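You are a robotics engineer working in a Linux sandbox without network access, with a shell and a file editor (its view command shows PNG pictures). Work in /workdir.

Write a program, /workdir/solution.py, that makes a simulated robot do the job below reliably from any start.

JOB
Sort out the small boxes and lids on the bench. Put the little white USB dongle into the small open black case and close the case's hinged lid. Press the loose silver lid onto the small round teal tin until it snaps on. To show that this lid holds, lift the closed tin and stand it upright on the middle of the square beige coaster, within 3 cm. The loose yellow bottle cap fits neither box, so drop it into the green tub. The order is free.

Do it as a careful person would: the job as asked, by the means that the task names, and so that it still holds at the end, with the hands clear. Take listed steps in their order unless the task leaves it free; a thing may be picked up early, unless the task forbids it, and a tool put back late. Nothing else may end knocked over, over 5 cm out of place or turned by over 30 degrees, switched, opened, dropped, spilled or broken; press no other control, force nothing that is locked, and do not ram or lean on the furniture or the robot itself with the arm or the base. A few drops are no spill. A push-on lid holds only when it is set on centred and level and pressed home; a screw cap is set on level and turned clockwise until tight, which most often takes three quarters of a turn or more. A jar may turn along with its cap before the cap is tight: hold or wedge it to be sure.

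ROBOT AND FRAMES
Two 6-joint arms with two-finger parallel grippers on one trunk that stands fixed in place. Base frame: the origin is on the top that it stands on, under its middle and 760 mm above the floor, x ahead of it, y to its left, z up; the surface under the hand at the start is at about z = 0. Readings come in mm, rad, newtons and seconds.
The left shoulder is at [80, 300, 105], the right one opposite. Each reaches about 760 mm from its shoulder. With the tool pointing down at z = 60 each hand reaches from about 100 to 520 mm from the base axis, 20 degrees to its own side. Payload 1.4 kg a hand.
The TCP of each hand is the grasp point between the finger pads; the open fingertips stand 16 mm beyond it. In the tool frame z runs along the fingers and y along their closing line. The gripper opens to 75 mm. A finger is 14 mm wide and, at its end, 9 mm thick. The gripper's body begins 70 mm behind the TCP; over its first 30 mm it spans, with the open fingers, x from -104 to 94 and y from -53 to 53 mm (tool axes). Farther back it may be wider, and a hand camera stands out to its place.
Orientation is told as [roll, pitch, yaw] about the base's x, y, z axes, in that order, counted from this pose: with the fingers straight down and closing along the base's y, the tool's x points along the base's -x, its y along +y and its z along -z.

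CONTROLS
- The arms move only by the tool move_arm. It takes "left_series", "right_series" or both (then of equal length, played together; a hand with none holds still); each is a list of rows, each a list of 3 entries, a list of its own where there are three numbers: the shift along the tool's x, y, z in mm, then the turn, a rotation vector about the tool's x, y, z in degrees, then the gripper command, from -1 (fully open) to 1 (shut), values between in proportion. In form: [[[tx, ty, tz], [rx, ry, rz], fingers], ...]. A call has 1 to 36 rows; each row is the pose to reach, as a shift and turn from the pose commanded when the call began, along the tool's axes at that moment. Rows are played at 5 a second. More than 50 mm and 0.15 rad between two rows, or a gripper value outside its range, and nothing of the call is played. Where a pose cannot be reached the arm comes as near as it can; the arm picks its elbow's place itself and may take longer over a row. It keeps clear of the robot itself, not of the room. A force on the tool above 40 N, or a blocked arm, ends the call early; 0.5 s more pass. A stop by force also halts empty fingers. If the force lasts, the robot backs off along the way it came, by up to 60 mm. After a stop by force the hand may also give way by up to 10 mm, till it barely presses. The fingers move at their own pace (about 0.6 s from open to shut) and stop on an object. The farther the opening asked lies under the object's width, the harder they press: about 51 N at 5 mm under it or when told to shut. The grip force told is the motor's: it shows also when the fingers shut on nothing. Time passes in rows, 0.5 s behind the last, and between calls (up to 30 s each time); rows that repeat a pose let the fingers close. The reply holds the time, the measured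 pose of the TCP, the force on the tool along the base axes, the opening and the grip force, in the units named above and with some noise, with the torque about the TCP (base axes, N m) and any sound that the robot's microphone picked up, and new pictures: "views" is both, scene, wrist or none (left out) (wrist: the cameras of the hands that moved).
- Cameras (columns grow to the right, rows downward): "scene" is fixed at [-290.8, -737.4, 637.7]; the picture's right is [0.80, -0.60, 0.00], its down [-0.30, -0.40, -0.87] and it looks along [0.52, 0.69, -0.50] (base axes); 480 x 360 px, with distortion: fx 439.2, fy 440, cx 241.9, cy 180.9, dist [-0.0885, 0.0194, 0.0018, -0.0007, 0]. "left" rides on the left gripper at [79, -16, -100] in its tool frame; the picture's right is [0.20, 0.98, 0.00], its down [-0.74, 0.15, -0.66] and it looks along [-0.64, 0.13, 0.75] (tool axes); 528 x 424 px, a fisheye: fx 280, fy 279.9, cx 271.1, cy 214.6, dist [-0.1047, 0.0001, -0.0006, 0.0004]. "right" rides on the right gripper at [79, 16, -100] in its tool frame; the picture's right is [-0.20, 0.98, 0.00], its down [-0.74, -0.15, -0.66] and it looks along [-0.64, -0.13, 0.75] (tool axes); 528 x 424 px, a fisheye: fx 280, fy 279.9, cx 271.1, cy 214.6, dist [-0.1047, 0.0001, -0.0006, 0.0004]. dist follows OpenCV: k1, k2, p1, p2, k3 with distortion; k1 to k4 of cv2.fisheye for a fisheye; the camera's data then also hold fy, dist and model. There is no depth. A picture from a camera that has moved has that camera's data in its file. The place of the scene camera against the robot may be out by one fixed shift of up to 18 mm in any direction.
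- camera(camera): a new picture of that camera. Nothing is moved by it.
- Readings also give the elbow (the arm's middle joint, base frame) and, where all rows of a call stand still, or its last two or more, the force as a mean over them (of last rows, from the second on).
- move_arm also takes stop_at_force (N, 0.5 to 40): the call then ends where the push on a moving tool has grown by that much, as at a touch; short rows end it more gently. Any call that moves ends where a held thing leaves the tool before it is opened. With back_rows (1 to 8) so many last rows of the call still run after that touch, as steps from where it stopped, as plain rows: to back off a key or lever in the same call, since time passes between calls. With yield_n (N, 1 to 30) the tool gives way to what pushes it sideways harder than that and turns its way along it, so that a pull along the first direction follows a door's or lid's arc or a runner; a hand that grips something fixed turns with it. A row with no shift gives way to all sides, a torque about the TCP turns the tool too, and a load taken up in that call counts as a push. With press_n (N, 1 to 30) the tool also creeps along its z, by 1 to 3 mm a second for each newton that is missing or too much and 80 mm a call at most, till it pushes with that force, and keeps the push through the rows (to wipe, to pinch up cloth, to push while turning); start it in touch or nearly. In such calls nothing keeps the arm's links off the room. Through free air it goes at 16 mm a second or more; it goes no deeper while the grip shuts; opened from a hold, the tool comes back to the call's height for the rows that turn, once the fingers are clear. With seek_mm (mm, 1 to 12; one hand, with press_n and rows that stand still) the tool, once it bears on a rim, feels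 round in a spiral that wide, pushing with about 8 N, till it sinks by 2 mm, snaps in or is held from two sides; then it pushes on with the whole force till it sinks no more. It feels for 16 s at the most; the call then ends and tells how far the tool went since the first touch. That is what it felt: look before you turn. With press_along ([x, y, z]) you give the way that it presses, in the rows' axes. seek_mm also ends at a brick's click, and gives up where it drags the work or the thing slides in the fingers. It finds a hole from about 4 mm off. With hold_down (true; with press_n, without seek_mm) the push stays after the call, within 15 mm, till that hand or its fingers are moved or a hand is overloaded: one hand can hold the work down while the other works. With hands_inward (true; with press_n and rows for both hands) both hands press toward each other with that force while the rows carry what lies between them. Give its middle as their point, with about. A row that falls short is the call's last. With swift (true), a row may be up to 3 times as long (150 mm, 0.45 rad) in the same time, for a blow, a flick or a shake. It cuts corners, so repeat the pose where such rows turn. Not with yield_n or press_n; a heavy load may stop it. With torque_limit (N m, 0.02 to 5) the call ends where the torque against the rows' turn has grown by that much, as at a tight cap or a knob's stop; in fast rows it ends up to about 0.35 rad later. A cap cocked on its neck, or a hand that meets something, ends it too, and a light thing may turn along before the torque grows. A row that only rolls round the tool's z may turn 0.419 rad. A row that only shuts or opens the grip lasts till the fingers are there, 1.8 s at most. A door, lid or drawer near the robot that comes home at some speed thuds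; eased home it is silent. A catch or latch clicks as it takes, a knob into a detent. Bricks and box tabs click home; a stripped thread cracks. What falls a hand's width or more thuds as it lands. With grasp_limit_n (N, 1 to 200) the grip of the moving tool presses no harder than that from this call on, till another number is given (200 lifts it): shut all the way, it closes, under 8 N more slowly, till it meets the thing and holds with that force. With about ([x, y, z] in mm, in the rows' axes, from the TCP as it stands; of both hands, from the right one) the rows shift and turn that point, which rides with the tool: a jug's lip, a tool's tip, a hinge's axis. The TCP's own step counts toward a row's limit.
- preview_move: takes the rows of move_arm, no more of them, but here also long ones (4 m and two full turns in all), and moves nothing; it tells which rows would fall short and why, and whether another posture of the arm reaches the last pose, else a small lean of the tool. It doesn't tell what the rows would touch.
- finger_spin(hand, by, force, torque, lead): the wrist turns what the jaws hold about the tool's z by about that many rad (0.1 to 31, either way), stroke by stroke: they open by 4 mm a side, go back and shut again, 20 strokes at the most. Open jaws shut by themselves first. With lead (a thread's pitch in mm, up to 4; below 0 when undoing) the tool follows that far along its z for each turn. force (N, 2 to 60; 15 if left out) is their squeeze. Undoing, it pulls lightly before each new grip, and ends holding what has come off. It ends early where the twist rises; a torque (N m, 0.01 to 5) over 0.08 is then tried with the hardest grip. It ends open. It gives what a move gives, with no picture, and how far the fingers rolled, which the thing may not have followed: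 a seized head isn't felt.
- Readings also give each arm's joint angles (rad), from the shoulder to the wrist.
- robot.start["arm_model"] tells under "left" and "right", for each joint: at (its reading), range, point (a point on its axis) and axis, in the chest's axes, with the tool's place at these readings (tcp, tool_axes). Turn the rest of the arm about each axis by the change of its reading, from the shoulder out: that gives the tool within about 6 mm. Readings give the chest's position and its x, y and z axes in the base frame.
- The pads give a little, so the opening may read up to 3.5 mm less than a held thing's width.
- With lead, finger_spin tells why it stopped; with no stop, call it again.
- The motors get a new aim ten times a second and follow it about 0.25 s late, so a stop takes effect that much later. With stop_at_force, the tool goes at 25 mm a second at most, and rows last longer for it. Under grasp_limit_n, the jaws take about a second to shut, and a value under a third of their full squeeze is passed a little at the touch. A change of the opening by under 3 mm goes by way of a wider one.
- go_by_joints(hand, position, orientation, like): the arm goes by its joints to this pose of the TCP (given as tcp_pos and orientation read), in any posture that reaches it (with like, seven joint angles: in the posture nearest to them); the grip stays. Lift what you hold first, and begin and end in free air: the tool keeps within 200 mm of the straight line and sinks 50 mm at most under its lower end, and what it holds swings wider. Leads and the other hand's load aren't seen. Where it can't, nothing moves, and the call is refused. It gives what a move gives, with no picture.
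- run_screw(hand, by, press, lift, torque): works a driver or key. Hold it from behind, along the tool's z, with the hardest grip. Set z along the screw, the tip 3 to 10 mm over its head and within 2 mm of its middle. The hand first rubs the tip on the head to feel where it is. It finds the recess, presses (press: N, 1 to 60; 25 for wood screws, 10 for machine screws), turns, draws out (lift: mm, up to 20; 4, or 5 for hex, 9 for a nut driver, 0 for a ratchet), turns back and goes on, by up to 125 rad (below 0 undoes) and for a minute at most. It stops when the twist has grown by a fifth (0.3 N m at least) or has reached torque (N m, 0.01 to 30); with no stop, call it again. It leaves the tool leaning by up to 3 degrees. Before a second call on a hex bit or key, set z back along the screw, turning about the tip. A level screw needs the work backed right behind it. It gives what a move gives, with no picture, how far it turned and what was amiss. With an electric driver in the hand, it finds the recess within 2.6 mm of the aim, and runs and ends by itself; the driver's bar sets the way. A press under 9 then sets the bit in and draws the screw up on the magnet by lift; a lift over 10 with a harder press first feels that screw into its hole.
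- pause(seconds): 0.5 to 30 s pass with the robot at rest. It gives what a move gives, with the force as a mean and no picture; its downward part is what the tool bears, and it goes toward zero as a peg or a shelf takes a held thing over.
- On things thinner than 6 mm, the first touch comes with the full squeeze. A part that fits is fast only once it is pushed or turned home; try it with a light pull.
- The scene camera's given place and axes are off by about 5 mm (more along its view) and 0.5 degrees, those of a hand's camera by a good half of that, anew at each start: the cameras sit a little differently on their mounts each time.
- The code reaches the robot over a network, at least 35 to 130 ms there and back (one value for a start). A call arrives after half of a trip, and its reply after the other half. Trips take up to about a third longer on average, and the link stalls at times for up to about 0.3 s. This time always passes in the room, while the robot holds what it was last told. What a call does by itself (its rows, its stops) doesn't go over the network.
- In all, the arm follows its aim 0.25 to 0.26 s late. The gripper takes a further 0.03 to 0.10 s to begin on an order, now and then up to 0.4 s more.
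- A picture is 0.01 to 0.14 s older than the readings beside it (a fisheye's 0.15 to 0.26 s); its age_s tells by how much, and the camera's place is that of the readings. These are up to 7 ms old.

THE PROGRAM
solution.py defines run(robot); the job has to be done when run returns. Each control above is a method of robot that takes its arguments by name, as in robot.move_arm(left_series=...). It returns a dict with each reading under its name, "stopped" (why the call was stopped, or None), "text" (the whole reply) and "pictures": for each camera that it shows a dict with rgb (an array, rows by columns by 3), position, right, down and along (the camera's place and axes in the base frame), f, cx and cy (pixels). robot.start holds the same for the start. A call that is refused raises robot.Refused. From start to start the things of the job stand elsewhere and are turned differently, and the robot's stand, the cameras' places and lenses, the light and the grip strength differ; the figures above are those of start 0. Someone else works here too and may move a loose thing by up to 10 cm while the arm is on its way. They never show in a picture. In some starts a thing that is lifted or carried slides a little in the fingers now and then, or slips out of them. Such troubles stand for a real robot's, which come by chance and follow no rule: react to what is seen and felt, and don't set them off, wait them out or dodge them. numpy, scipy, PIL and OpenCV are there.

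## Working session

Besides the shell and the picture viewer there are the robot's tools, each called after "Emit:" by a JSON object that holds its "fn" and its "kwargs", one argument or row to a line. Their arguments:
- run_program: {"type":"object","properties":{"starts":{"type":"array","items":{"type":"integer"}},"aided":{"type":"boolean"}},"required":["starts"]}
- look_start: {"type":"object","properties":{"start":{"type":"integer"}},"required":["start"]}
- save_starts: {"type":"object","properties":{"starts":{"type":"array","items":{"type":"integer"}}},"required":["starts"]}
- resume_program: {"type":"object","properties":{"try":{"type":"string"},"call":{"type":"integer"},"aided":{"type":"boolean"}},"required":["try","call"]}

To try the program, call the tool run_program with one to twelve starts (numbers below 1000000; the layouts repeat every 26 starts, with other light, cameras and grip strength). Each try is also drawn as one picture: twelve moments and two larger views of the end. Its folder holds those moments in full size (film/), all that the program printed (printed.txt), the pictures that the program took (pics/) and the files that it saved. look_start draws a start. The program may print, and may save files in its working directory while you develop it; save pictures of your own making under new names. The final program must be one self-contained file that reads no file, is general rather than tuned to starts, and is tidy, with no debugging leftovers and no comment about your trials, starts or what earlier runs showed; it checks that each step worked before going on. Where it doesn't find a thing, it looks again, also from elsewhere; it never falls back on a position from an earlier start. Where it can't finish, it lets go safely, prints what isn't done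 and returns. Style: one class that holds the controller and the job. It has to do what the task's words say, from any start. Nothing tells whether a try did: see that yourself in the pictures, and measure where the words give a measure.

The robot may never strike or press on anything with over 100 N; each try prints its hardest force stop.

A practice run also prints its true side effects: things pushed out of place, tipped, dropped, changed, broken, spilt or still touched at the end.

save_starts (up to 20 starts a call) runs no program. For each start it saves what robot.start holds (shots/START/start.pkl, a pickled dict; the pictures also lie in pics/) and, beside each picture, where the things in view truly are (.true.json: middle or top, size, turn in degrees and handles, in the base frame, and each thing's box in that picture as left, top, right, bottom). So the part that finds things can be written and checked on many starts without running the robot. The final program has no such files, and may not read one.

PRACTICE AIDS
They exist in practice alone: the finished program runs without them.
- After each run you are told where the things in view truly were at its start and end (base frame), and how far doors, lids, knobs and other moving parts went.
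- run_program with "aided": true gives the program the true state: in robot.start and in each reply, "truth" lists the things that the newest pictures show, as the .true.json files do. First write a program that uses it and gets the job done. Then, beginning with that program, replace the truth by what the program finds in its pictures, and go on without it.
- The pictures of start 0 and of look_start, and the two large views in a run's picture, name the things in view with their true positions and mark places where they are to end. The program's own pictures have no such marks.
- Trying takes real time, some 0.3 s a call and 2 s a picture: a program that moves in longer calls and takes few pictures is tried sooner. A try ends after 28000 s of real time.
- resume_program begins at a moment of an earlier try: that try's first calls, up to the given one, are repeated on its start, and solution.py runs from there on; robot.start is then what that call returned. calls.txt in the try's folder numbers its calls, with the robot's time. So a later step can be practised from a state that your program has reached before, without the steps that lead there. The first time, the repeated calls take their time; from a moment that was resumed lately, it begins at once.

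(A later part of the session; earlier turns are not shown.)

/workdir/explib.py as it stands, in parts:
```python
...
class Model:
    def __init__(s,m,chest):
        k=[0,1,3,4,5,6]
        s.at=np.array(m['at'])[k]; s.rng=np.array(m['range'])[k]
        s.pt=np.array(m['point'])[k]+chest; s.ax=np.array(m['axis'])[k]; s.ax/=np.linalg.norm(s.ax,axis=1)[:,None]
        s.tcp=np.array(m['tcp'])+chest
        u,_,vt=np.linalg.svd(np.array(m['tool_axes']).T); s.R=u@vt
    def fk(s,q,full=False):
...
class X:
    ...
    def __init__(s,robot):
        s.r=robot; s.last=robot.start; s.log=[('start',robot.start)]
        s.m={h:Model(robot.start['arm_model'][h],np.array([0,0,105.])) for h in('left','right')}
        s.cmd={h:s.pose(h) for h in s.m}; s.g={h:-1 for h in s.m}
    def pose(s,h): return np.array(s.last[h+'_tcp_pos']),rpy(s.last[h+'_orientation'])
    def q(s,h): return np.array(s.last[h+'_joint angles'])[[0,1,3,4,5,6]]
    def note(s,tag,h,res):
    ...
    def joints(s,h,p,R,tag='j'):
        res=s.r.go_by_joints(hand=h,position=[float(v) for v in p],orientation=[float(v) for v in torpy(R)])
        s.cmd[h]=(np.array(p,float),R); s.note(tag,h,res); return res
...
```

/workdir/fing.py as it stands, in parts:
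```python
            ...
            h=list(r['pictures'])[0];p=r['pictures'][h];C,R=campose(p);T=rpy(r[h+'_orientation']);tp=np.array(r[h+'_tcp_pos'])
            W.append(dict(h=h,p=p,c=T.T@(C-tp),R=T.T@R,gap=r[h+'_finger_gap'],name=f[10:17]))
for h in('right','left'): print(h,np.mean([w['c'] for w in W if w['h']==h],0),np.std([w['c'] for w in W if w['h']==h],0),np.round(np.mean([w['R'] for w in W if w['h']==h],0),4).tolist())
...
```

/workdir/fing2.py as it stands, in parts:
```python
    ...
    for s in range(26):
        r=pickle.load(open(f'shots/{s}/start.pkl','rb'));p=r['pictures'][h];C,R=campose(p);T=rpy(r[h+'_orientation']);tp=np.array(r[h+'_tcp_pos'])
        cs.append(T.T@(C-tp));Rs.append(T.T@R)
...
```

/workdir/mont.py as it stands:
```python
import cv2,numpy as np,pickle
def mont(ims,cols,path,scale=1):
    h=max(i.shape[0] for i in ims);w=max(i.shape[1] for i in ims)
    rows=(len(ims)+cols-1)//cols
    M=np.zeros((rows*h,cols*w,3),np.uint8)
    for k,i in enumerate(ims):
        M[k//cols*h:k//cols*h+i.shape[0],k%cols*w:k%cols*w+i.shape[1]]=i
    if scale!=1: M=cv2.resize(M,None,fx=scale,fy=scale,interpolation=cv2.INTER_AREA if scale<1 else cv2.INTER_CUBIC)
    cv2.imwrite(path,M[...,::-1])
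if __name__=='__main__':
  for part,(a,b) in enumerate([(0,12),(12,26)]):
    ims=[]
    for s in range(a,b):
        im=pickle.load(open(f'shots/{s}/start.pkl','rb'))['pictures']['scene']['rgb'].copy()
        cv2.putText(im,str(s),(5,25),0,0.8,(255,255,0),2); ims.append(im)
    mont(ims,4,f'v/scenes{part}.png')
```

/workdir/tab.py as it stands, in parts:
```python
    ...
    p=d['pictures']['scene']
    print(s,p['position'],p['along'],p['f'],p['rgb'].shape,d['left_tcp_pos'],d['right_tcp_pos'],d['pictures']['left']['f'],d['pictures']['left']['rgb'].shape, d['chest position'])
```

View /workdir/v/a.png

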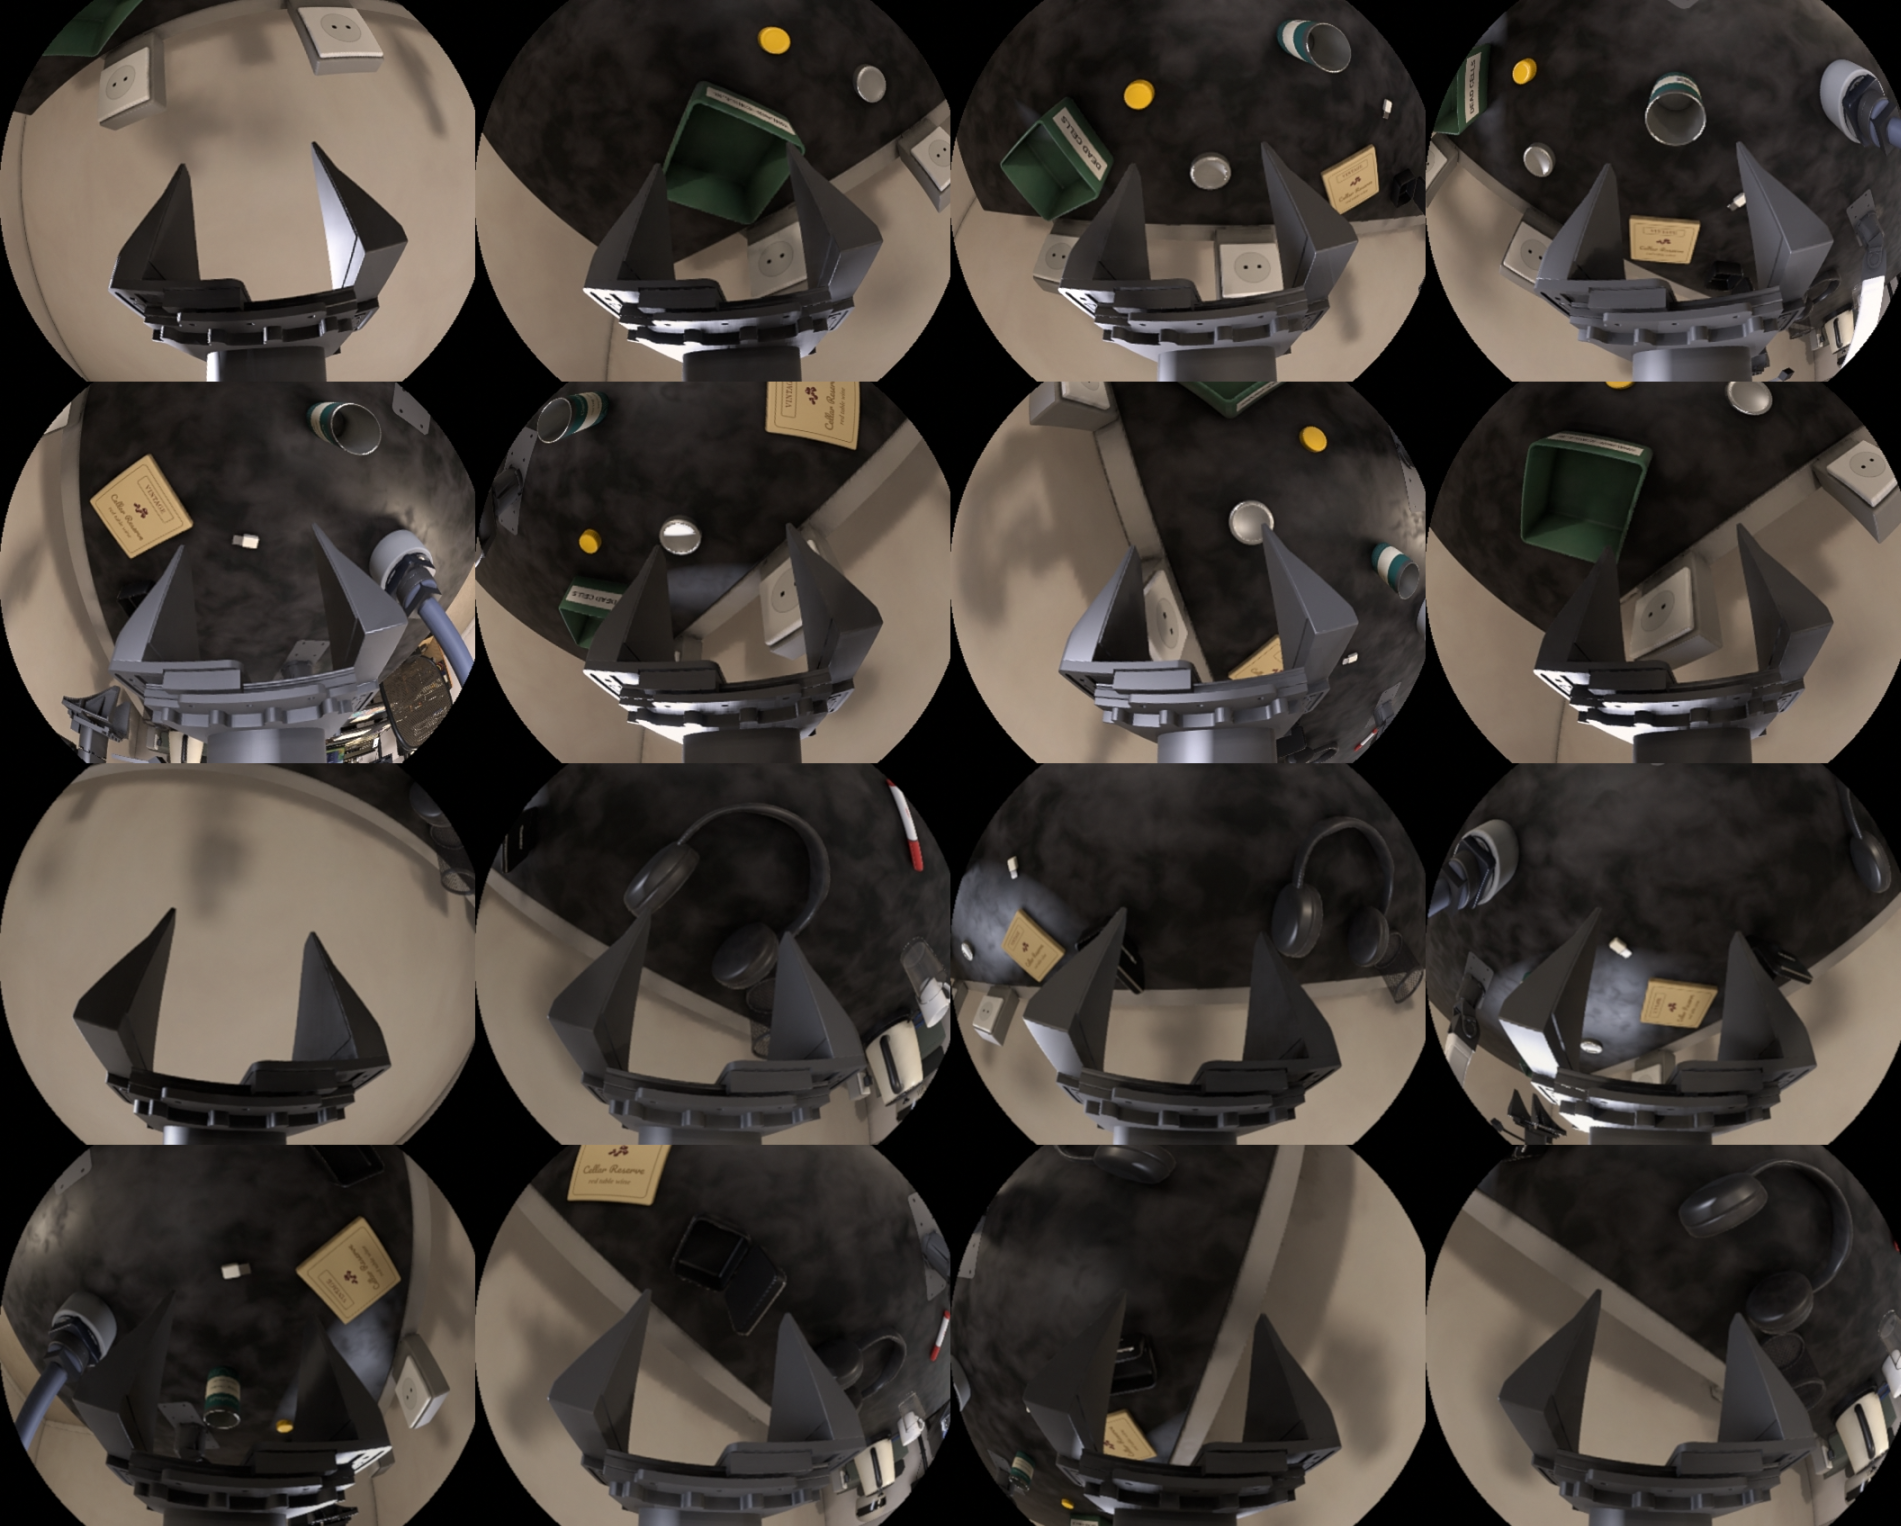

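```bash
mkdir -p /workdir/src && cd /workdir && cat > src/a_head.py <<'E'
"""Sort the small boxes and lids on the bench.

The joint readings are off by degrees, so the program first calibrates both arms against the
grain of the bench, as their wrist cameras see it. All poses are then in that calibrated frame
(mm and rad, bench at z = 0). Each step looks at its things afresh and checks its own outcome.
"""
from types import SimpleNamespace as Record

import cv2
import numpy as np
from scipy import sparse
from scipy.optimize import least_squares
from scipy.spatial.transform import Rotation

HANDS = ("right", "left")
MIRROR = {"right": 1, "left": -1}
JOINTS = [0, 1, 3, 4, 5, 6]                 # the entries of a joint reading that move
DOWN = np.diag([-1.0, 1.0, -1.0])           # tool axes at zero roll, pitch and yaw
UP = np.array([0.0, 0.0, 1.0])
OPEN = 75.0                                 # widest gap of the fingers
TIP = 16.0                                  # how far the fingertips stand beyond the TCP

# Spread of an arm's flaws: joint offsets, joint give per N m, lean and shift of the base,
# shift of the tool. PLAY is what the joints differ by from one stop to the next.
FLAWS = np.array([0.05] * 6 + [0.005] * 6 + [0.02] * 2 + [0.5, 0.5, 2.0] + [0.7] * 3)
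PLAY = 0.002

# Finger edges that the right camera sees: side, then two ends as x, y from the pad, z.
FINGER_EDGES = np.array([
    [1, 9, 2.1, 8.9, 9, 5.8, -12.3], [1, 9, 7.4, -18.1, 9.5, 23.1, -57.1],
    [1, -10.2, 0, 9.8, -35.6, 0, -36.8], [-1, 9, 1.2, 8.8, 9, 5, -13.4],
    [-1, 9, 6.7, -18.7, 10, 19.1, -51.8], [-1, -9, 0, 9.8, -41.5, 0, -34],
    [1, 8.5, 0.1, 10.8, 8.5, 1.2, 11], [-1, 8.5, -0.3, 11, 8.5, 0.7, 11.2]])
# Sections through a finger: z, least x, greatest x, thickness.
FINGER = np.array([[TIP, -5, 9, 5], [4, -13, 9, 6], [-15, -27, 9, 8], [-35, -42, 10, 16],
                   [-55, -50, 10, 24], [-70, -50, 10, 27]])

BENCH = (-60.0, 465.0, -660.0, 660.0)       # x and y range that is mapped
GRAIN = 1.5                                 # mm per pixel of a map


def turn(vector):
    """Rotation matrices for rotation vectors of any batch shape."""
    vector = np.asarray(vector, float)
    return Rotation.from_rotvec(vector.reshape(-1, 3)).as_matrix().reshape(vector.shape + (3,))


def turn_between(start, end):
    """Rotation vectors, in base axes, that take the axes start to the axes end."""
    change = end @ np.swapaxes(start, -1, -2)
    return Rotation.from_matrix(change.reshape(-1, 3, 3)).as_rotvec().reshape(change.shape[:-1])


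def rotate(axes, vector):
    return (axes @ np.asarray(vector, float)[..., None])[..., 0]


def squared_up(axes):
    u, _, vt = np.linalg.svd(np.asarray(axes, float))
    return u @ vt


def norm(vector):
    return np.linalg.norm(vector, axis=-1)


def blur(image, sigma):
    return cv2.GaussianBlur(image, (0, 0), sigma)


def sample(image, pixels):
    pixels = pixels.astype(np.float32)
    return cv2.remap(image, pixels[..., 0], pixels[..., 1], cv2.INTER_LINEAR)


def peak_offset(before, at, after):
    """Where the parabola through three neighbouring values has its top."""
    return 0.5 * (before - after) / np.minimum(before + after - 2 * at, -1e-9)


def project(lens, local):
    """Fisheye pixels of points given in the camera's axes."""
    radius = np.hypot(local[..., 0], local[..., 1]) + 1e-9
    angle = np.minimum(np.arctan2(radius, local[..., 2]), 1.5)
    scale = angle * np.polyval([*lens["dist"][::-1], 1.0], angle * angle) / radius
    return local[..., :2] * scale[..., None] * (lens["f"], lens["fy"]) + (lens["cx"], lens["cy"])


E
cat > src/b_kin.py <<'E'
class Job:
    """The controller of both arms and the job that they do."""

    def __init__(self, robot):
        self.robot = robot
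        self.reading = robot.start
        self.arms = {hand: self.describe_arm(hand) for hand in HANDS}
        self.views = []
        self.matches = {}
        self.things = {}

    # ------------------------------------------------------------------ kinematics

    def describe_arm(self, hand):
        model = self.reading["arm_model"][hand]
        chest = np.array(self.reading["chest position"], float)
        picture = self.reading["pictures"][hand]
        place, axes = self.read_pose(hand)
        camera = squared_up(np.transpose([picture[key] for key in ("right", "down", "along")]))
        axis = np.array(model["axis"])[JOINTS]
        return Record(
            at=np.array(model["at"])[JOINTS], limits=np.array(model["range"])[JOINTS],
            point=np.array(model["point"])[JOINTS] + chest, axis=axis / norm(axis)[:, None],
            tcp=np.array(model["tcp"]) + chest, axes=squared_up(np.transpose(model["tool_axes"])),
            eye=axes.T @ (picture["position"] - place), eye_axes=axes.T @ camera,
            flaws=np.zeros(len(FLAWS)), aim=(place, axes), opening=OPEN, held=None)

    def read_pose(self, hand):
        angles = self.reading[hand + "_orientation"]
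        return (np.array(self.reading[hand + "_tcp_pos"], float),
                Rotation.from_euler("xyz", angles).as_matrix() @ DOWN)

    def read_joints(self, hand):
        return np.array(self.reading[hand + "_joint angles"], float)[JOINTS]

    def read_gap(self, hand):
        return self.reading[hand + "_finger_gap"]

    def chain(self, hand, q):
        """Tool place and axes, joint points and joint axes of the flawless arm."""
        arm = self.arms[hand]
        turns = turn(arm.axis * (q - arm.at)[..., None])
        axes, shift = np.eye(3), np.zeros(q.shape[:-1] + (3,))
        points, directions = [], []
        for i in range(6):
            points.append(axes @ arm.point[i] + shift)
            axes = axes @ turns[..., i, :, :]
            directions.append(axes @ arm.axis[i])
            shift = points[-1] - axes @ arm.point[i]
        return axes @ arm.tcp + shift, axes @ arm.axes, np.stack(points, -2), np.stack(directions, -2)

    def tool_pose(self, hand, q, flaws=None):
        """Where the tool truly is at the joint readings q."""
        arm = self.arms[hand]
        flaws = arm.flaws if flaws is None else flaws
        place, _, points, directions = self.chain(hand, q)
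        ends = np.concatenate([points[..., 1:, :], place[..., None, :]], -2)
        weights = np.array([0.0, 12.0, 9.0, 4.0, 0.0, 9.0])[:, None]
        beyond = np.triu(np.ones((6, 6)))
        levers = beyond @ (weights * (points + ends) / 2) - beyond @ weights * points
        load = np.sum(np.cross(levers, -UP) * directions, -1) / 1000
        place, axes, _, _ = self.chain(hand, q + flaws[..., :6] + flaws[..., 6:12] * load)
        lean = turn(flaws[..., 12:14] @ np.eye(2, 3))
        foot = arm.point[0] * (1, 1, 0)
        place = place + rotate(axes, flaws[..., 17:20])
        return foot + rotate(lean, place - foot) + flaws[..., 14:17], lean @ axes

    def solve(self, hand, place, axes, q=None):
        """Joint readings that give true tool poses, and how far they stay inside their limits."""
        arm = self.arms[hand]
        place = np.broadcast_to(place, np.broadcast_shapes(np.shape(place), axes.shape[:-1]))
        if q is None:
            offset = place - arm.point[0]
            q = arm.at * (0, 1, 1, 1, 1, 0) + np.arctan2(offset[..., 1:2], offset[..., :1]) * np.eye(6)[0]
        q = np.broadcast_to(q, place.shape[:-1] + (6,))
        for _ in range(25):
            now, now_axes = self.tool_pose(hand, q)
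            miss = np.concatenate([place - now, 200 * turn_between(now_axes, axes)], -1)
            if norm(miss).max() < 0.02:
                break
            tcp, _, points, directions = self.chain(hand, q + arm.flaws[:6])
            slopes = np.concatenate([np.cross(directions, tcp[..., None, :] - points), 200 * directions], -1)
            normal = slopes @ np.swapaxes(slopes, -1, -2) + 25 * np.eye(6)
            step = np.linalg.solve(normal, slopes @ miss[..., None])[..., 0]
            q = q + step / np.maximum(1, np.abs(step).max(-1, keepdims=True) / 0.4)
        margin = np.minimum(q - arm.limits[:, 0], arm.limits[:, 1] - q).min(-1)
        return q, np.where(norm(miss) < 0.5, margin, -1.0)

E
cat > src/c_map.py <<'E'
    # ------------------------------------------------------------------ calibration

    def fit_camera_mount(self, hand, picture):
        """Place the camera on its hand, from the outline of the fingers against the wall."""
        arm = self.arms[hand]
        along = np.linspace(0, 1, 10)[:, None]
        side = np.repeat(FINGER_EDGES[:, 0] * MIRROR[hand], len(along))

        def edge_points(shift):
            points = FINGER_EDGES[:, None, 1:4] + (along + shift) * (FINGER_EDGES[:, None, 4:] - FINGER_EDGES[:, None, 1:4])
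            points = points.reshape(-1, 3)
            points[:, 1] = side * (points[:, 1] + self.read_gap(hand) / 2)
            return points

        def pixels(mount, points):
            return project(picture, (points - arm.eye - mount[:3]) @ arm.eye_axes @ turn(mount[3:]))

        points = edge_points(0)
        inside = np.c_[np.full(len(side), 4), side * (self.read_gap(hand) / 2 + 3), np.full(len(side), -20)]
        is_tip = points[:, 2] > 10
        image = blur(picture["rgb"].astype(np.float32), 0.7)
        spread = np.array([3.0] * 3 + [0.004] * 3)
        mount = np.zeros(6)
        for reach in (25, 12, 12, 8, 4, 4):
            guess = pixels(mount, points)
            tangent = pixels(mount, edge_points(0.01)) - guess
            normal = tangent[:, ::-1] * (-1, 1) / norm(tangent)[:, None]
            normal *= np.sign(np.sum((guess - pixels(mount, inside)) * normal, 1))[:, None]
            offsets = np.arange(reach, -reach - 0.1, -0.5)
            profile = sample(image, guess[:, None] + offsets[:, None] * normal[:, None])
            slope = norm(profile[:, 2:] - profile[:, :-2])
            middle = slope[:, 1:-1]
            peaks = (middle >= slope[:, 2:]) & (middle > slope[:, :-2])
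            peaks &= middle > np.maximum(6, 0.4 * slope.max(1))[:, None]
            rows, first = np.arange(len(points)), peaks.argmax(1) + 1
            fine = peak_offset(slope[rows, first - 1], slope[rows, first], slope[rows, first + 1])
            found = guess + normal * (offsets[first + 1] - 0.5 * fine)[:, None]
            used = peaks.any(1) & ~(is_tip & (reach > 8))

            def misfit(trial):
                return np.r_[np.sum((pixels(trial, points) - found) * normal, 1) * used / 0.5, trial / spread]

            mount = least_squares(misfit, mount, loss="soft_l1", x_scale=spread).x
        if np.sum(used & (np.abs(misfit(mount)[:len(used)]) < 2)) < 0.6 * len(used):
            return False
        arm.eye, arm.eye_axes = arm.eye + mount[:3], arm.eye_axes @ turn(mount[3:])
        return True

    def camera_pose(self, hand, q, flaws=None):
        arm = self.arms[hand]
        place, axes = self.tool_pose(hand, q, flaws)
        return place + axes @ arm.eye, axes @ arm.eye_axes

    def finger_points(self, gap, side):
        """Corners of the sections of one finger, in the tool frame."""
        z, back, front, thick = FINGER.T
        return np.concatenate([np.c_[x, side * (gap / 2 + y), z] for x in (back, front) for y in (0 * z, thick)])

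    def add_view(self, hand, picture):
        """Keep a wrist picture, with masks of where it shows the room and the bare bench."""
        arm = self.arms[hand]
        rgb = picture["rgb"].astype(np.float32)
        rows, columns = np.indices(rgb.shape[:2])
        hidden = (np.hypot(columns - picture["cx"], rows - picture["cy"]) > 0.95 * picture["f"]).astype(np.uint8)
        hidden[rows > picture["cy"] + 0.3 * picture["f"]] = 1
        parts = [self.finger_points(self.read_gap(hand), side) for side in (-1, 1)]
        for part in parts + ([arm.held.points] if arm.held else []):
            outline = project(picture, (part - arm.eye) @ arm.eye_axes)
            cv2.fillConvexPoly(hidden, cv2.convexHull(outline.astype(np.int32)), 1)
        clear = cv2.erode(1 - hidden, np.ones((5, 5)), borderValue=0)
        smooth = blur(rgb, 1.5)
        tint = smooth / (smooth.sum(2, keepdims=True) + 10)
        grey = smooth.mean(2)
        dark = (clear > 0) & (grey < np.percentile(grey[clear > 0], 50))
        odd = (norm(tint - np.median(tint[dark], 0)) > 0.09) | (grey > 135)
        view = Record(hand=hand, lens=picture, rgb=rgb, q=self.read_joints(hand), play=np.zeros(6),
                      clear=clear.astype(np.float32), grain=None,
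                      bare=cv2.erode(clear * ~odd, np.ones((7, 7))).astype(np.float32))
        view.place, view.axes = self.camera_pose(hand, view.q)
        self.views.append(view)
        return view

    @staticmethod
    def grid(area, height, step):
        x, y = np.meshgrid(np.arange(area[0], area[1], step), np.arange(area[2], area[3], step), indexing="ij")
        return np.stack([x, y, np.full_like(x, height)], -1)

    @staticmethod
    def pixels_of(view, points):
        return project(view.lens, (points - view.place) @ view.axes)

    @staticmethod
    def footprint(view, points):
        """Length on a level plane that one pixel covers at these points."""
        offset = points - view.place
        return np.sum(offset ** 2, -1) / np.maximum(-offset[..., 2], 1) / view.lens["f"]

    def map_grain(self, view):
        """The grain of the bench in this view, as seen from straight above."""
        points = self.grid(BENCH, 0.0, GRAIN)
        pixels = self.pixels_of(view, points)
        shade = sample(np.log(view.rgb.mean(2) + 8), pixels)
        valid = ((sample(view.bare, pixels) > 0.99) & (self.footprint(view, points) < 2.6)).astype(np.float32)
        fine, coarse = (blur(shade * valid, sigma) / (blur(valid, sigma) + 1e-3) for sigma in (1, 5))
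        view.grain = Record(image=(fine - coarse) * valid, valid=valid, place=view.place, axes=view.axes)

    @staticmethod
    def match_grain(one, other, search, half=14, step=18):
        """Rays of two views, each in its camera's axes, that meet the same spots of the bench."""
        shared = cv2.blur(one.valid * other.valid, (2 * half + 1,) * 2)
        edge = half + search
        found = []
        for i, j in np.argwhere(shared[edge:-edge:step, edge:-edge:step] > 0.85) * step + edge:
            fit = cv2.matchTemplate(other.image[i - edge:i + edge + 1, j - edge:j + edge + 1],
                                    one.image[i - half:i + half + 1, j - half:j + half + 1], cv2.TM_CCOEFF_NORMED)
            k, m = np.unravel_index(fit.argmax(), fit.shape)
            if fit[k, m] > 0.6 and 0 < k < 2 * search and 0 < m < 2 * search:
                found.append([[i, j], [i + k - search + peak_offset(*fit[k - 1:k + 2, m]),
                                       j + m - search + peak_offset(*fit[k, m - 1:m + 2])]])
        if len(found) < 7:
            return None
        spots = np.array(found) * GRAIN + (BENCH[0], BENCH[2])
        _, agree = cv2.findHomography(spots[:, 0], spots[:, 1], cv2.RANSAC, 2.0)
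        if agree is None or agree.sum() < 7:
            return None
        spots = spots[agree[:, 0] > 0] @ np.eye(2, 3)
        return np.stack([(spots[:, k] - grain.place) @ grain.axes for k, grain in enumerate((one, other))], 1)

    def link_views(self, fresh, search):
        """Match each fresh view with those that overlap it most, of both hands."""
        for i in fresh:
            self.map_grain(self.views[i])
        self.matches = {pair: rays for pair, rays in self.matches.items() if not set(pair) & set(fresh)}
        for i in fresh:
            view = self.views[i]
            overlap = [np.sum(view.grain.valid * other.grain.valid) for other in self.views]
            ranked = [j for j in np.argsort(overlap)[::-1] if j != i]
            for j in ranked[:5] + [j for j in ranked if self.views[j].hand != view.hand][:2]:
                if (i, j) not in self.matches and (j, i) not in self.matches:
                    rays = self.match_grain(view.grain, self.views[j].grain, search)
                    if rays is not None:
                        self.matches[i, j] = rays

    def match_misfit(self):
        """How far matched rays miss each other on the bench, and its slope by each camera's pose."""
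        pairs = np.concatenate([np.tile(pair, (len(rays), 1)) for pair, rays in self.matches.items()])
        place = np.array([view.place for view in self.views])[pairs]
        rays = rotate(np.array([view.axes for view in self.views])[pairs], np.concatenate(list(self.matches.values())))
        rays *= -place[..., 2:] / rays[..., 2:]
        heights = place[..., 2].sum(1)
        sign = (480 / heights)[:, None] * (1, -1)      # a misfit in mm alone would pull the cameras down
        misfit = np.sum(sign[..., None] * (place + rays)[..., :2], 1)
        by_shift = sign[..., None, None] * (np.eye(2, 3) - (rays[..., :2] / rays[..., 2:])[..., None] * UP)
        by_turn = np.cross(rays[..., None, :], by_shift)
        by_shift[..., 2] -= (misfit / heights[:, None])[:, None]
        rows, columns = np.broadcast_arrays(np.arange(misfit.size).reshape(-1, 1, 2, 1),
                                            6 * pairs[..., None, None] + np.arange(6))
        slopes = np.concatenate([by_shift, by_turn], -1)
        return misfit, sparse.csr_matrix((slopes.ravel(), (rows.ravel(), columns.ravel())),
                                         (misfit.size, 6 * len(self.views)))

    def adjust(self, tolerances):
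        """Fit the arms' flaws and each view's joint play to all matches of the grain."""
        count, size = len(self.views), len(FLAWS)
        spread = np.r_[FLAWS, FLAWS, np.full(6 * count, PLAY)]
        nudges = np.r_[np.zeros((1, size)), np.diag(FLAWS) * 1e-3][:, None]
        for tolerance in tolerances if self.matches else ():
            poses = np.zeros((6 * count, len(spread)))
            for k, hand in enumerate(HANDS):
                own = [i for i, view in enumerate(self.views) if view.hand == hand]
                if not own:
                    continue
                q = np.array([self.views[i].q + self.views[i].play for i in own])
                place, axes = self.camera_pose(hand, q, self.arms[hand].flaws + nudges)
                slopes = np.concatenate([place[1:] - place[0], turn_between(axes[0], axes[1:])], -1) * 1e3
                for n, i in enumerate(own):
                    poses[6 * i:6 * i + 6, k * size:(k + 1) * size] = slopes[:, n].T
                    poses[6 * i:6 * i + 6, 2 * size + 6 * i:2 * size + 6 * i + 6] = slopes[:6, n].T * PLAY / FLAWS[:6]
            misfit, slopes = self.match_misfit()
            weight = np.repeat(1 / (1 + (norm(misfit) / tolerance) ** 2), 2)
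            state = np.concatenate([self.arms[hand].flaws for hand in HANDS] + [view.play for view in self.views])
            normal = poses.T @ ((slopes.T @ sparse.diags(weight) @ slopes) @ poses) + np.eye(len(spread))
            pull = poses.T @ (slopes.T @ (weight * misfit.ravel())) + state / spread
            state = state - spread * np.linalg.solve(normal, pull)
            for k, hand in enumerate(HANDS):
                self.arms[hand].flaws = state[k * size:(k + 1) * size]
            for view, play in zip(self.views, state[2 * size:].reshape(-1, 6)):
                view.play = play
                view.place, view.axes = self.camera_pose(view.hand, view.q + play)

    def calibrate(self):
        """Bring all views so far into one frame; tell whether the grain bears it out."""
        for search, loose in ((24, 20), (10, 5), (3, 1)):
            self.link_views(range(len(self.views)), search)
            self.adjust((loose, loose, 2, 0.8, 0.8))
        linked = [self.views[i].hand for i in set(np.ravel(list(self.matches)))]
        return all(linked.count(hand) >= 5 for hand in HANDS) and np.median(norm(self.match_misfit()[0])) < 1

E
cat > off.py <<'E'
import pickle,json,sys,time,glob,numpy as np,cv2,importlib
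np.set_printoptions(precision=2,suppress=True,linewidth=200)
open('job.py','w').write(''.join(open(f).read() for f in sorted(glob.glob('src/*.py'))))
import job
from job import *
from mont import mont
NAMES={'usb dongle':'dongle','charging case':'case','string cleaner tin':'tin','stone coaster':'coaster','lid':'cap','dead cell tub':'tub','tin lid':'lid'}
def truth(s):
    T={}
    for c in ['scene','left','right']:
        for t in json.load(open(f'shots/{s%26}/pics/000_{c}.true.json'))['things']:
            if t['name'] in NAMES: T[NAMES[t['name']]]=np.r_[t['centre'][:2],np.radians(t['yaw'])]
    if s%26==19 and 'dongle' not in T: pass
    return T
class Fake: pass
def load(run):
    L=pickle.load(open(f'runs/{run}/log.pkl','rb'))
    f=Fake();f.start=L[0][1];J=Job(f);J.ok=[]
    for t,r in L[1:]:
        if t in('wall','view'):
            h=list(r['pictures'])[0];J.reading=r
            if t=='wall':
                e=J.arms[h].eye.copy();J.ok.append((J.fit_camera_mount(h,r['pictures'][h]),J.arms[h].eye-e))
            else: J.add_view(h,r['pictures'][h])
    return J
E
cat > t1.py <<'E'
from off import *
for d in sorted(glob.glob('runs/007*')):
    run=d[5:];t=time.time();J=load(run);t1=time.time();ok=J.calibrate()
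    m=norm(J.match_misfit()[0])
    print(run,J.ok,ok,len(J.matches),len(m),np.median(m).round(2),'t',round(t1-t,1),round(time.time()-t1,1))
    for h in HANDS:
        f=J.arms[h].flaws;print('   ',np.degrees(f[:6]),np.degrees(f[7:11]),np.degrees(f[12:14]),f[14:17],f[17:],np.degrees(np.std([v.play for v in J.views if v.hand==h],0)))
    J.robot=None;pickle.dump(J,open(d+'/job.pkl','wb'))
E
python t1.py
```

```text
007_start27 [(True, array([ 2.07, -2.3 , -6.98])), (True, array([-2.5 ,  0.27,  1.96]))] True 46 1283 0.43 t 0.8 12.6
    [-0.52 -0.28  1.55  0.31  0.15  2.39] [0.11 0.07 0.18 0.4 ] [ 0.18 -1.4 ] [ 0.   -0.16 -0.65] [-0.73  0.51  0.02] [0.07 0.06 0.04 0.09 0.09 0.05]
    [ 0.56 -0.9   0.94  0.03  0.41  1.73] [0.1  0.07 0.07 0.32] [ 0.02 -0.64] [-0.    0.16 -0.34] [-0.33  0.35 -0.04] [0.04 0.03 0.03 0.05 0.05 0.05]
007_start28 [(True, array([ 5.38,  1.45, -1.28])), (True, array([-0.99,  1.87,  4.72]))] True 47 1309 0.42 t 0.6 13.9
    [-2.07  0.1   1.16  3.43  0.42  5.32] [0.07 0.09 0.19 0.5 ] [-0.07 -0.97] [ 0.01 -0.06 -0.3 ] [-0.06  0.99 -0.05] [0.05 0.03 0.05 0.11 0.08 0.04]
    [ 2.31  0.14  0.26 -1.22  0.87 -2.86] [0.1  0.05 0.08 0.41] [ 0.   -1.32] [-0.01  0.06 -0.8 ] [-0.45  0.21 -0.04] [0.06 0.03 0.04 0.05 0.08 0.08]
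007_start29 [(True, array([-0.98,  0.47,  1.52])), (True, array([-3.34, -2.38,  3.29]))] True 38 1105 0.34 t 1.2 13.3
    [ 0.57 -0.43  0.31 -0.88  0.01  0.81] [0.09 0.06 0.17 0.33] [ 0.04 -0.5 ] [-0.   -0.11 -0.4 ] [-0.33  0.58 -0.09] [0.08 0.03 0.03 0.09 0.06 0.07]
    [-0.98  0.14  0.39  0.31 -1.27 -0.52] [0.05 0.07 0.15 0.2 ] [ 0.04 -0.77] [ 0.    0.11 -0.31] [-0.49  0.43 -0.11] [0.1  0.02 0.04 0.1  0.06 0.09]
007_start31 [(True, array([-0.64,  1.12,  1.16])), (True, array([-1.77, -0.96,  0.08]))] True 41 1412 0.42 t 0.7 12.3
    [ 2.99 -0.08  0.02 -4.15  0.4  -1.48] [0.05 0.01 0.1  0.25] [-0.13 -0.81] [-0.02  0.06 -0.66] [-0.24  0.3   0.06] [0.06 0.03 0.04 0.07 0.06 0.04]
    [-2.99  0.32  0.89  2.24 -0.44  0.37] [0.05 0.04 0.12 0.22] [ 0.09 -1.03] [ 0.02 -0.06 -0.25] [ 0.06  0.14 -0.23] [0.1  0.04 0.03 0.06 0.05 0.06]
007_start32 [(True, array([-1.36,  1.57,  1.87])), (True, array([ 1.58,  1.07, -3.51]))] True 45 1365 0.39 t 0.6 10.0
    [-3.36  0.27  1.05  1.61 -2.04 -0.91] [0.01 0.07 0.18 0.29] [-0.18 -0.95] [ 0.02 -0.   -0.25] [-0.33  0.35 -0.02] [0.04 0.04 0.03 0.1  0.04 0.03]
    [ 2.34  0.24 -0.18 -3.06  0.1   0.1 ] [ 0.05 -0.01  0.04  0.31] [ 0.05 -0.76] [-0.02  0.   -0.17] [-0.41  0.05 -0.08] [0.07 0.02 0.02 0.03 0.06 0.09]
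007_start34 [(True, array([-0.33, -0.39, -2.99])), (True, array([ 2.12, -0.92, -0.37]))] True 41 1180 0.3 t 0.6 9.9
    [-0.66  0.2   1.    0.23  0.46  1.15] [0.07 0.07 0.09 0.39] [ 0.02 -1.35] [ 0.    0.14 -0.  ] [-0.39  0.25 -0.12] [0.07 0.02 0.03 0.06 0.06 0.07]
    [ 1.04  0.01  0.43 -0.79  1.24  1.9 ] [0.08 0.04 0.09 0.35] [ 0.   -0.94] [-0.   -0.14 -0.31] [ 0.1   0.26 -0.13] [0.07 0.02 0.03 0.04 0.06 0.06]
007_start37 [(True, array([-3.32, -2.14,  2.31])), (True, array([-2.66,  2.08, -0.46]))] True 43 1438 0.4 t 0.6 11.5
    [ 0.03  0.44  1.15  3.18  2.3  -0.76] [0.04 0.12 0.22 0.18] [-0.49 -1.35] [ 0.    0.07 -0.3 ] [-0.1   0.4   0.12] [0.05 0.04 0.06 0.11 0.06 0.07]
    [ 0.32 -0.05  0.34  2.07 -1.12 -1.4 ] [0.04 0.09 0.07 0.28] [ 0.28 -0.66] [-0.   -0.07 -0.33] [-0.24  0.45 -0.03] [0.08 0.02 0.05 0.06 0.07 0.07]
007_start39 [(True, array([-0.04, -1.56,  3.24])), (True, array([ 1.6 , -2.  , -4.55]))] True 45 1571 0.46 t 0.6 10.6
    [-0.92 -0.49  1.17 -2.03 -2.01  0.97] [0.07 0.11 0.22 0.5 ] [-0.23 -1.15] [ 0.   -0.27 -0.53] [-0.62  0.4  -0.01] [0.08 0.04 0.04 0.12 0.1  0.07]
    [ 0.04 -0.34  0.4  -1.55 -0.09  1.32] [0.08 0.08 0.13 0.41] [ 0.11 -0.82] [-0.    0.27 -0.74] [-0.51  0.05 -0.06] [0.05 0.03 0.04 0.06 0.1  0.07]
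007_start42 [(True, array([ 1.61, -1.03,  0.72])), (True, array([2.74, 0.96, 0.44]))] True 41 1342 0.36 t 0.6 10.5
    [-0.18  0.01  0.61  0.95 -0.85  0.73] [0.06 0.05 0.07 0.29] [-0.3  -0.89] [-0.    0.07 -0.12] [-0.58  0.56 -0.09] [0.06 0.04 0.04 0.04 0.04 0.05]
    [-0.55 -0.11  1.2   1.09 -0.31 -1.02] [0.08 0.05 0.05 0.45] [ 0.27 -1.08] [ 0.   -0.07 -0.19] [ 0.08  0.54 -0.22] [0.06 0.02 0.03 0.06 0.09 0.05]
007_start43 [(True, array([-1.75,  0.42, -1.62])), (True, array([ 6.39, -1.47, -2.77]))] True 40 1288 0.36 t 0.6 11.0
    [-0.02 -0.53  0.62 -1.53 -1.15 -0.1 ] [0.1  0.06 0.16 0.31] [-0.2  -0.77] [-0.   -0.13 -0.4 ] [-0.5   0.47 -0.06] [0.05 0.05 0.03 0.08 0.05 0.06]
    [-0.19 -0.86  0.64 -0.87  0.41  3.23] [0.09 0.09 0.08 0.3 ] [ 0.06 -0.58] [ 0.    0.13 -0.83] [-0.31  0.45  0.05] [0.07 0.04 0.04 0.04 0.06 0.06]
007_start47 [(True, array([-1.27,  0.89,  0.42])), (True, array([-0.54,  1.76,  1.29]))] True 38 1333 0.33 t 0.6 11.4
    [ 0.91 -0.47  0.22 -1.67 -0.52 -1.27] [0.07 0.03 0.11 0.37] [-0.14 -0.5 ] [-0.01  0.08 -0.41] [-0.18  0.01 -0.05] [0.07 0.04 0.04 0.08 0.06 0.07]
    [-0.98 -0.    0.63  0.03 -0.18 -2.51] [0.06 0.06 0.09 0.37] [-0.05 -0.89] [ 0.01 -0.08 -0.14] [-0.22  0.39 -0.17] [0.04 0.02 0.03 0.05 0.07 0.06]
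007_start51 [(True, array([-2.38, -1.47,  0.62])), (True, array([-0.03,  0.65,  2.24]))] True 37 1152 0.43 t 0.6 9.1
    [-0.49 -0.66  0.78  0.9   2.06 -1.56] [0.06 0.11 0.13 0.26] [ 0.12 -0.56] [ 0.   -0.07 -0.51] [-0.47  0.08 -0.08] [0.05 0.02 0.05 0.07 0.05 0.08]
    [ 0.83  0.34  0.67 -2.3  -1.04  3.09] [0.06 0.04 0.05 0.43] [ 0.12 -1.57] [-0.    0.07 -0.2 ] [-0.39  0.06 -0.26] [0.07 0.02 0.04 0.05 0.1  0.07]
```

```bash
cd /workdir && cat > t2.py <<'E'
from off import *
ims=[]
for d in sorted(glob.glob('runs/007*'))[:12]:
    J=pickle.load(open(d+'/job.pkl','rb'));T=truth(int(d.split('start')[1]))
    x,y,a=T['case'];row=[]
    for hgt in (30,):
        P=J.grid((x-70,x+70,y-70,y+70),hgt,.6)
        L=[]
        for v in J.views:
            u=J.pixels_of(v,P);m=sample(v.clear,u);fp=J.footprint(v,P)
            L.append(((m/fp**2).mean(),sample(v.rgb,u)*m[...,None]))
        L.sort(key=lambda t:-t[0])
        for w,im in L[:4]:
            im=(255*np.clip(im/90,0,1)**.7).astype(np.uint8)
            c=np.array([[33,29],[-33,29],[-33,-29],[33,-29]])@np.array([[np.cos(a),np.sin(a)],[-np.sin(a),np.cos(a)]])
            for k,p in enumerate(c): cv2.circle(im,(int((p[1]+70)/.6),int((p[0]+70)/.6)),2,(255,0,0) if k<2 else (0,255,0),-1)
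            ims.append(im)
mont(ims,8,'v/a.png')
E
python t2.py
```

```text
(no output)
```

View /workdir/v/a.png

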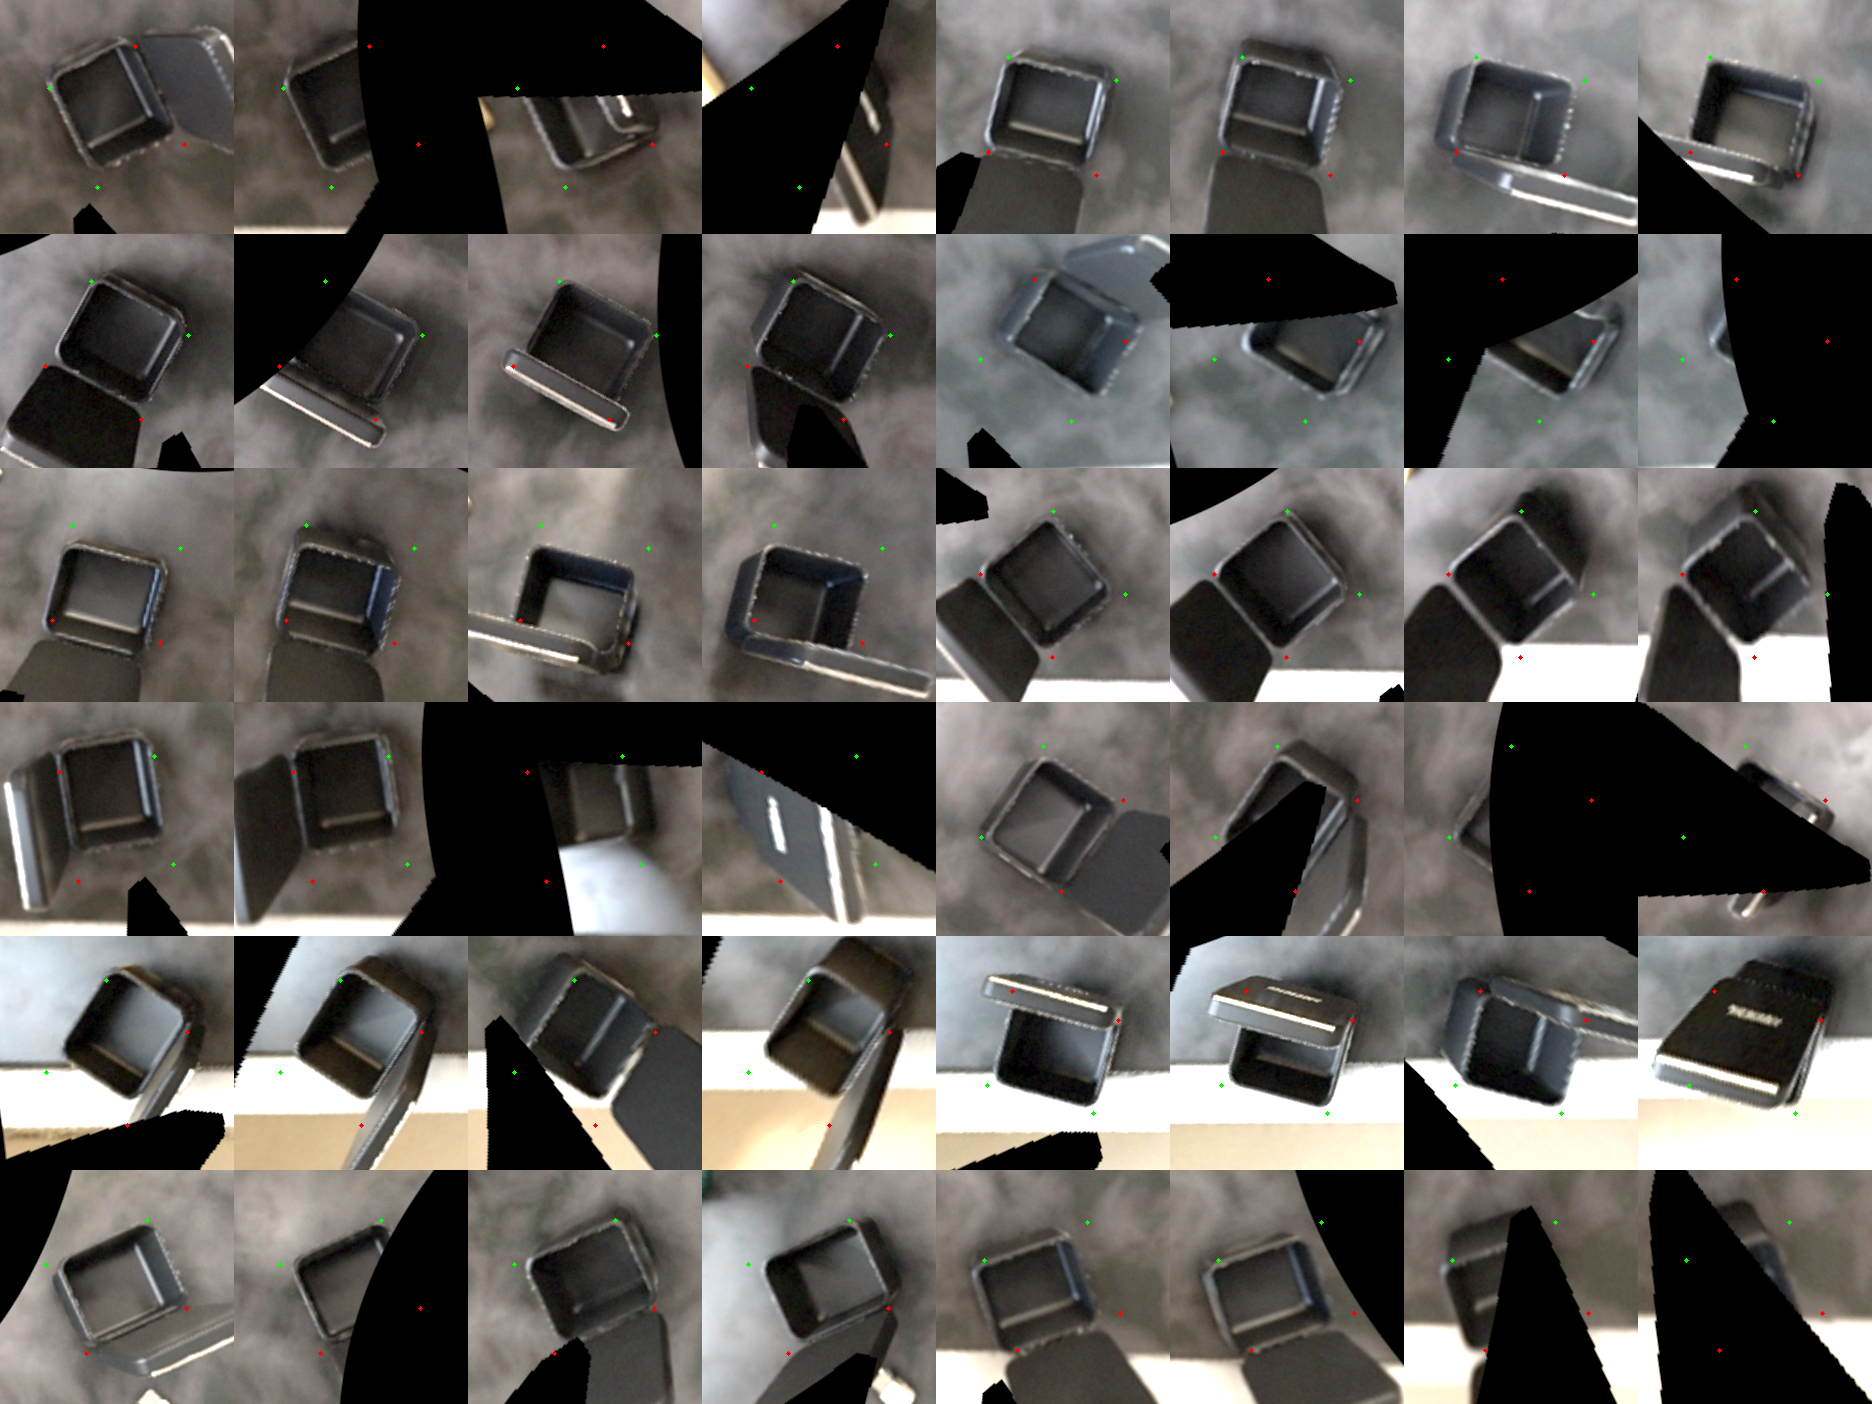

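```bash
cd /workdir && ls runs/007_start39 runs/007_start39/pics | head -40; cat runs/007_start39/printed.txt | head; head -5 runs/007_start39/calls.txt; ls runs runs/005_start0
```

```text
runs/007_start39:
calls.txt
film
film.png
job.pkl
log.pkl
pics
printed.txt
solution.py

runs/007_start39/pics:
000_left.json
000_left.png
000_right.json
000_right.png
000_scene.json
000_scene.png
001_right.json
001_right.png
002_right.json
002_right.png
004_right.json
004_right.png
005_right.json
005_right.png
006_right.json
006_right.png
008_right.json
008_right.png
010_right.json
010_right.png
011_right.json
011_right.png
014_left.json
014_left.png
015_left.json
015_left.png
017_left.json
017_left.png
018_left.json
1 2.6 s move_arm
2 5.0 s move_arm
3 7.0 s move_arm
4 9.0 s move_arm
5 11.6 s move_arm
runs:
002_start1
004_start0
005_start0
005_start20
005_start7
005_start9
006_start4
007_start27
007_start28
007_start29
007_start31
007_start32
007_start34
007_start37
007_start39
007_start42
007_start43
007_start47
007_start51

runs/005_start0:
ba.pkl
calls.txt
film
film.png
log.pkl
pics
printed.txt
solution.py
```

Emit:
{"fn": "save_starts", "kwargs": {
  "starts": [27,28,29,31,32,34,37,39,42,43,47,51]
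}}

```text
shots/27: start.pkl, pics/000_scene.true.json, pics/000_right.true.json, pics/000_left.true.json
shots/28: start.pkl, pics/000_scene.true.json, pics/000_right.true.json, pics/000_left.true.json
shots/29: start.pkl, pics/000_scene.true.json, pics/000_right.true.json, pics/000_left.true.json
shots/31: start.pkl, pics/000_scene.true.json, pics/000_right.true.json, pics/000_left.true.json
shots/32: start.pkl, pics/000_scene.true.json, pics/000_right.true.json, pics/000_left.true.json
shots/34: start.pkl, pics/000_scene.true.json, pics/000_right.true.json, pics/000_left.true.json
shots/37: start.pkl, pics/000_scene.true.json, pics/000_right.true.json, pics/000_left.true.json
shots/39: start.pkl, pics/000_scene.true.json, pics/000_right.true.json, pics/000_left.true.json
shots/42: start.pkl, pics/000_scene.true.json, pics/000_right.true.json, pics/000_left.true.json
shots/43: start.pkl, pics/000_scene.true.json, pics/000_right.true.json, pics/000_left.true.json
shots/47: start.pkl, pics/000_scene.true.json, pics/000_right.true.json, pics/000_left.true.json
shots/51: start.pkl, pics/000_scene.true.json, pics/000_right.true.json, pics/000_left.true.json
```

```bash
cd /workdir && sed -i 's|shots/{s%26}|shots/{s}|' off.py && python - <<'E'
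from off import *
for s in (27,28,39,47):
    a=truth(s);b=truth(s%26);print(s,{k:a[k]-b[k] for k in a})
E
```

```text
27 {'dongle': array([0., 0., 0.]), 'case': array([0., 0., 0.]), 'tin': array([0., 0., 0.]), 'coaster': array([0., 0., 0.]), 'cap': array([0., 0., 0.]), 'tub': array([0., 0., 0.]), 'lid': array([0., 0., 0.])}
28 {'dongle': array([0., 0., 0.]), 'case': array([0., 0., 0.]), 'tin': array([0., 0., 0.]), 'coaster': array([0., 0., 0.]), 'cap': array([0., 0., 0.]), 'tub': array([0., 0., 0.]), 'lid': array([0., 0., 0.])}
39 {'dongle': array([0., 0., 0.]), 'case': array([0., 0., 0.]), 'tin': array([0., 0., 0.]), 'coaster': array([0., 0., 0.]), 'cap': array([0., 0., 0.]), 'tub': array([0., 0., 0.]), 'lid': array([0., 0., 0.])}
47 {'dongle': array([0., 0., 0.]), 'case': array([0., 0., 0.]), 'tin': array([0., 0., 0.]), 'coaster': array([0., 0., 0.]), 'cap': array([0., 0., 0.]), 'tub': array([0., 0., 0.]), 'lid': array([0., 0., 0.])}
```

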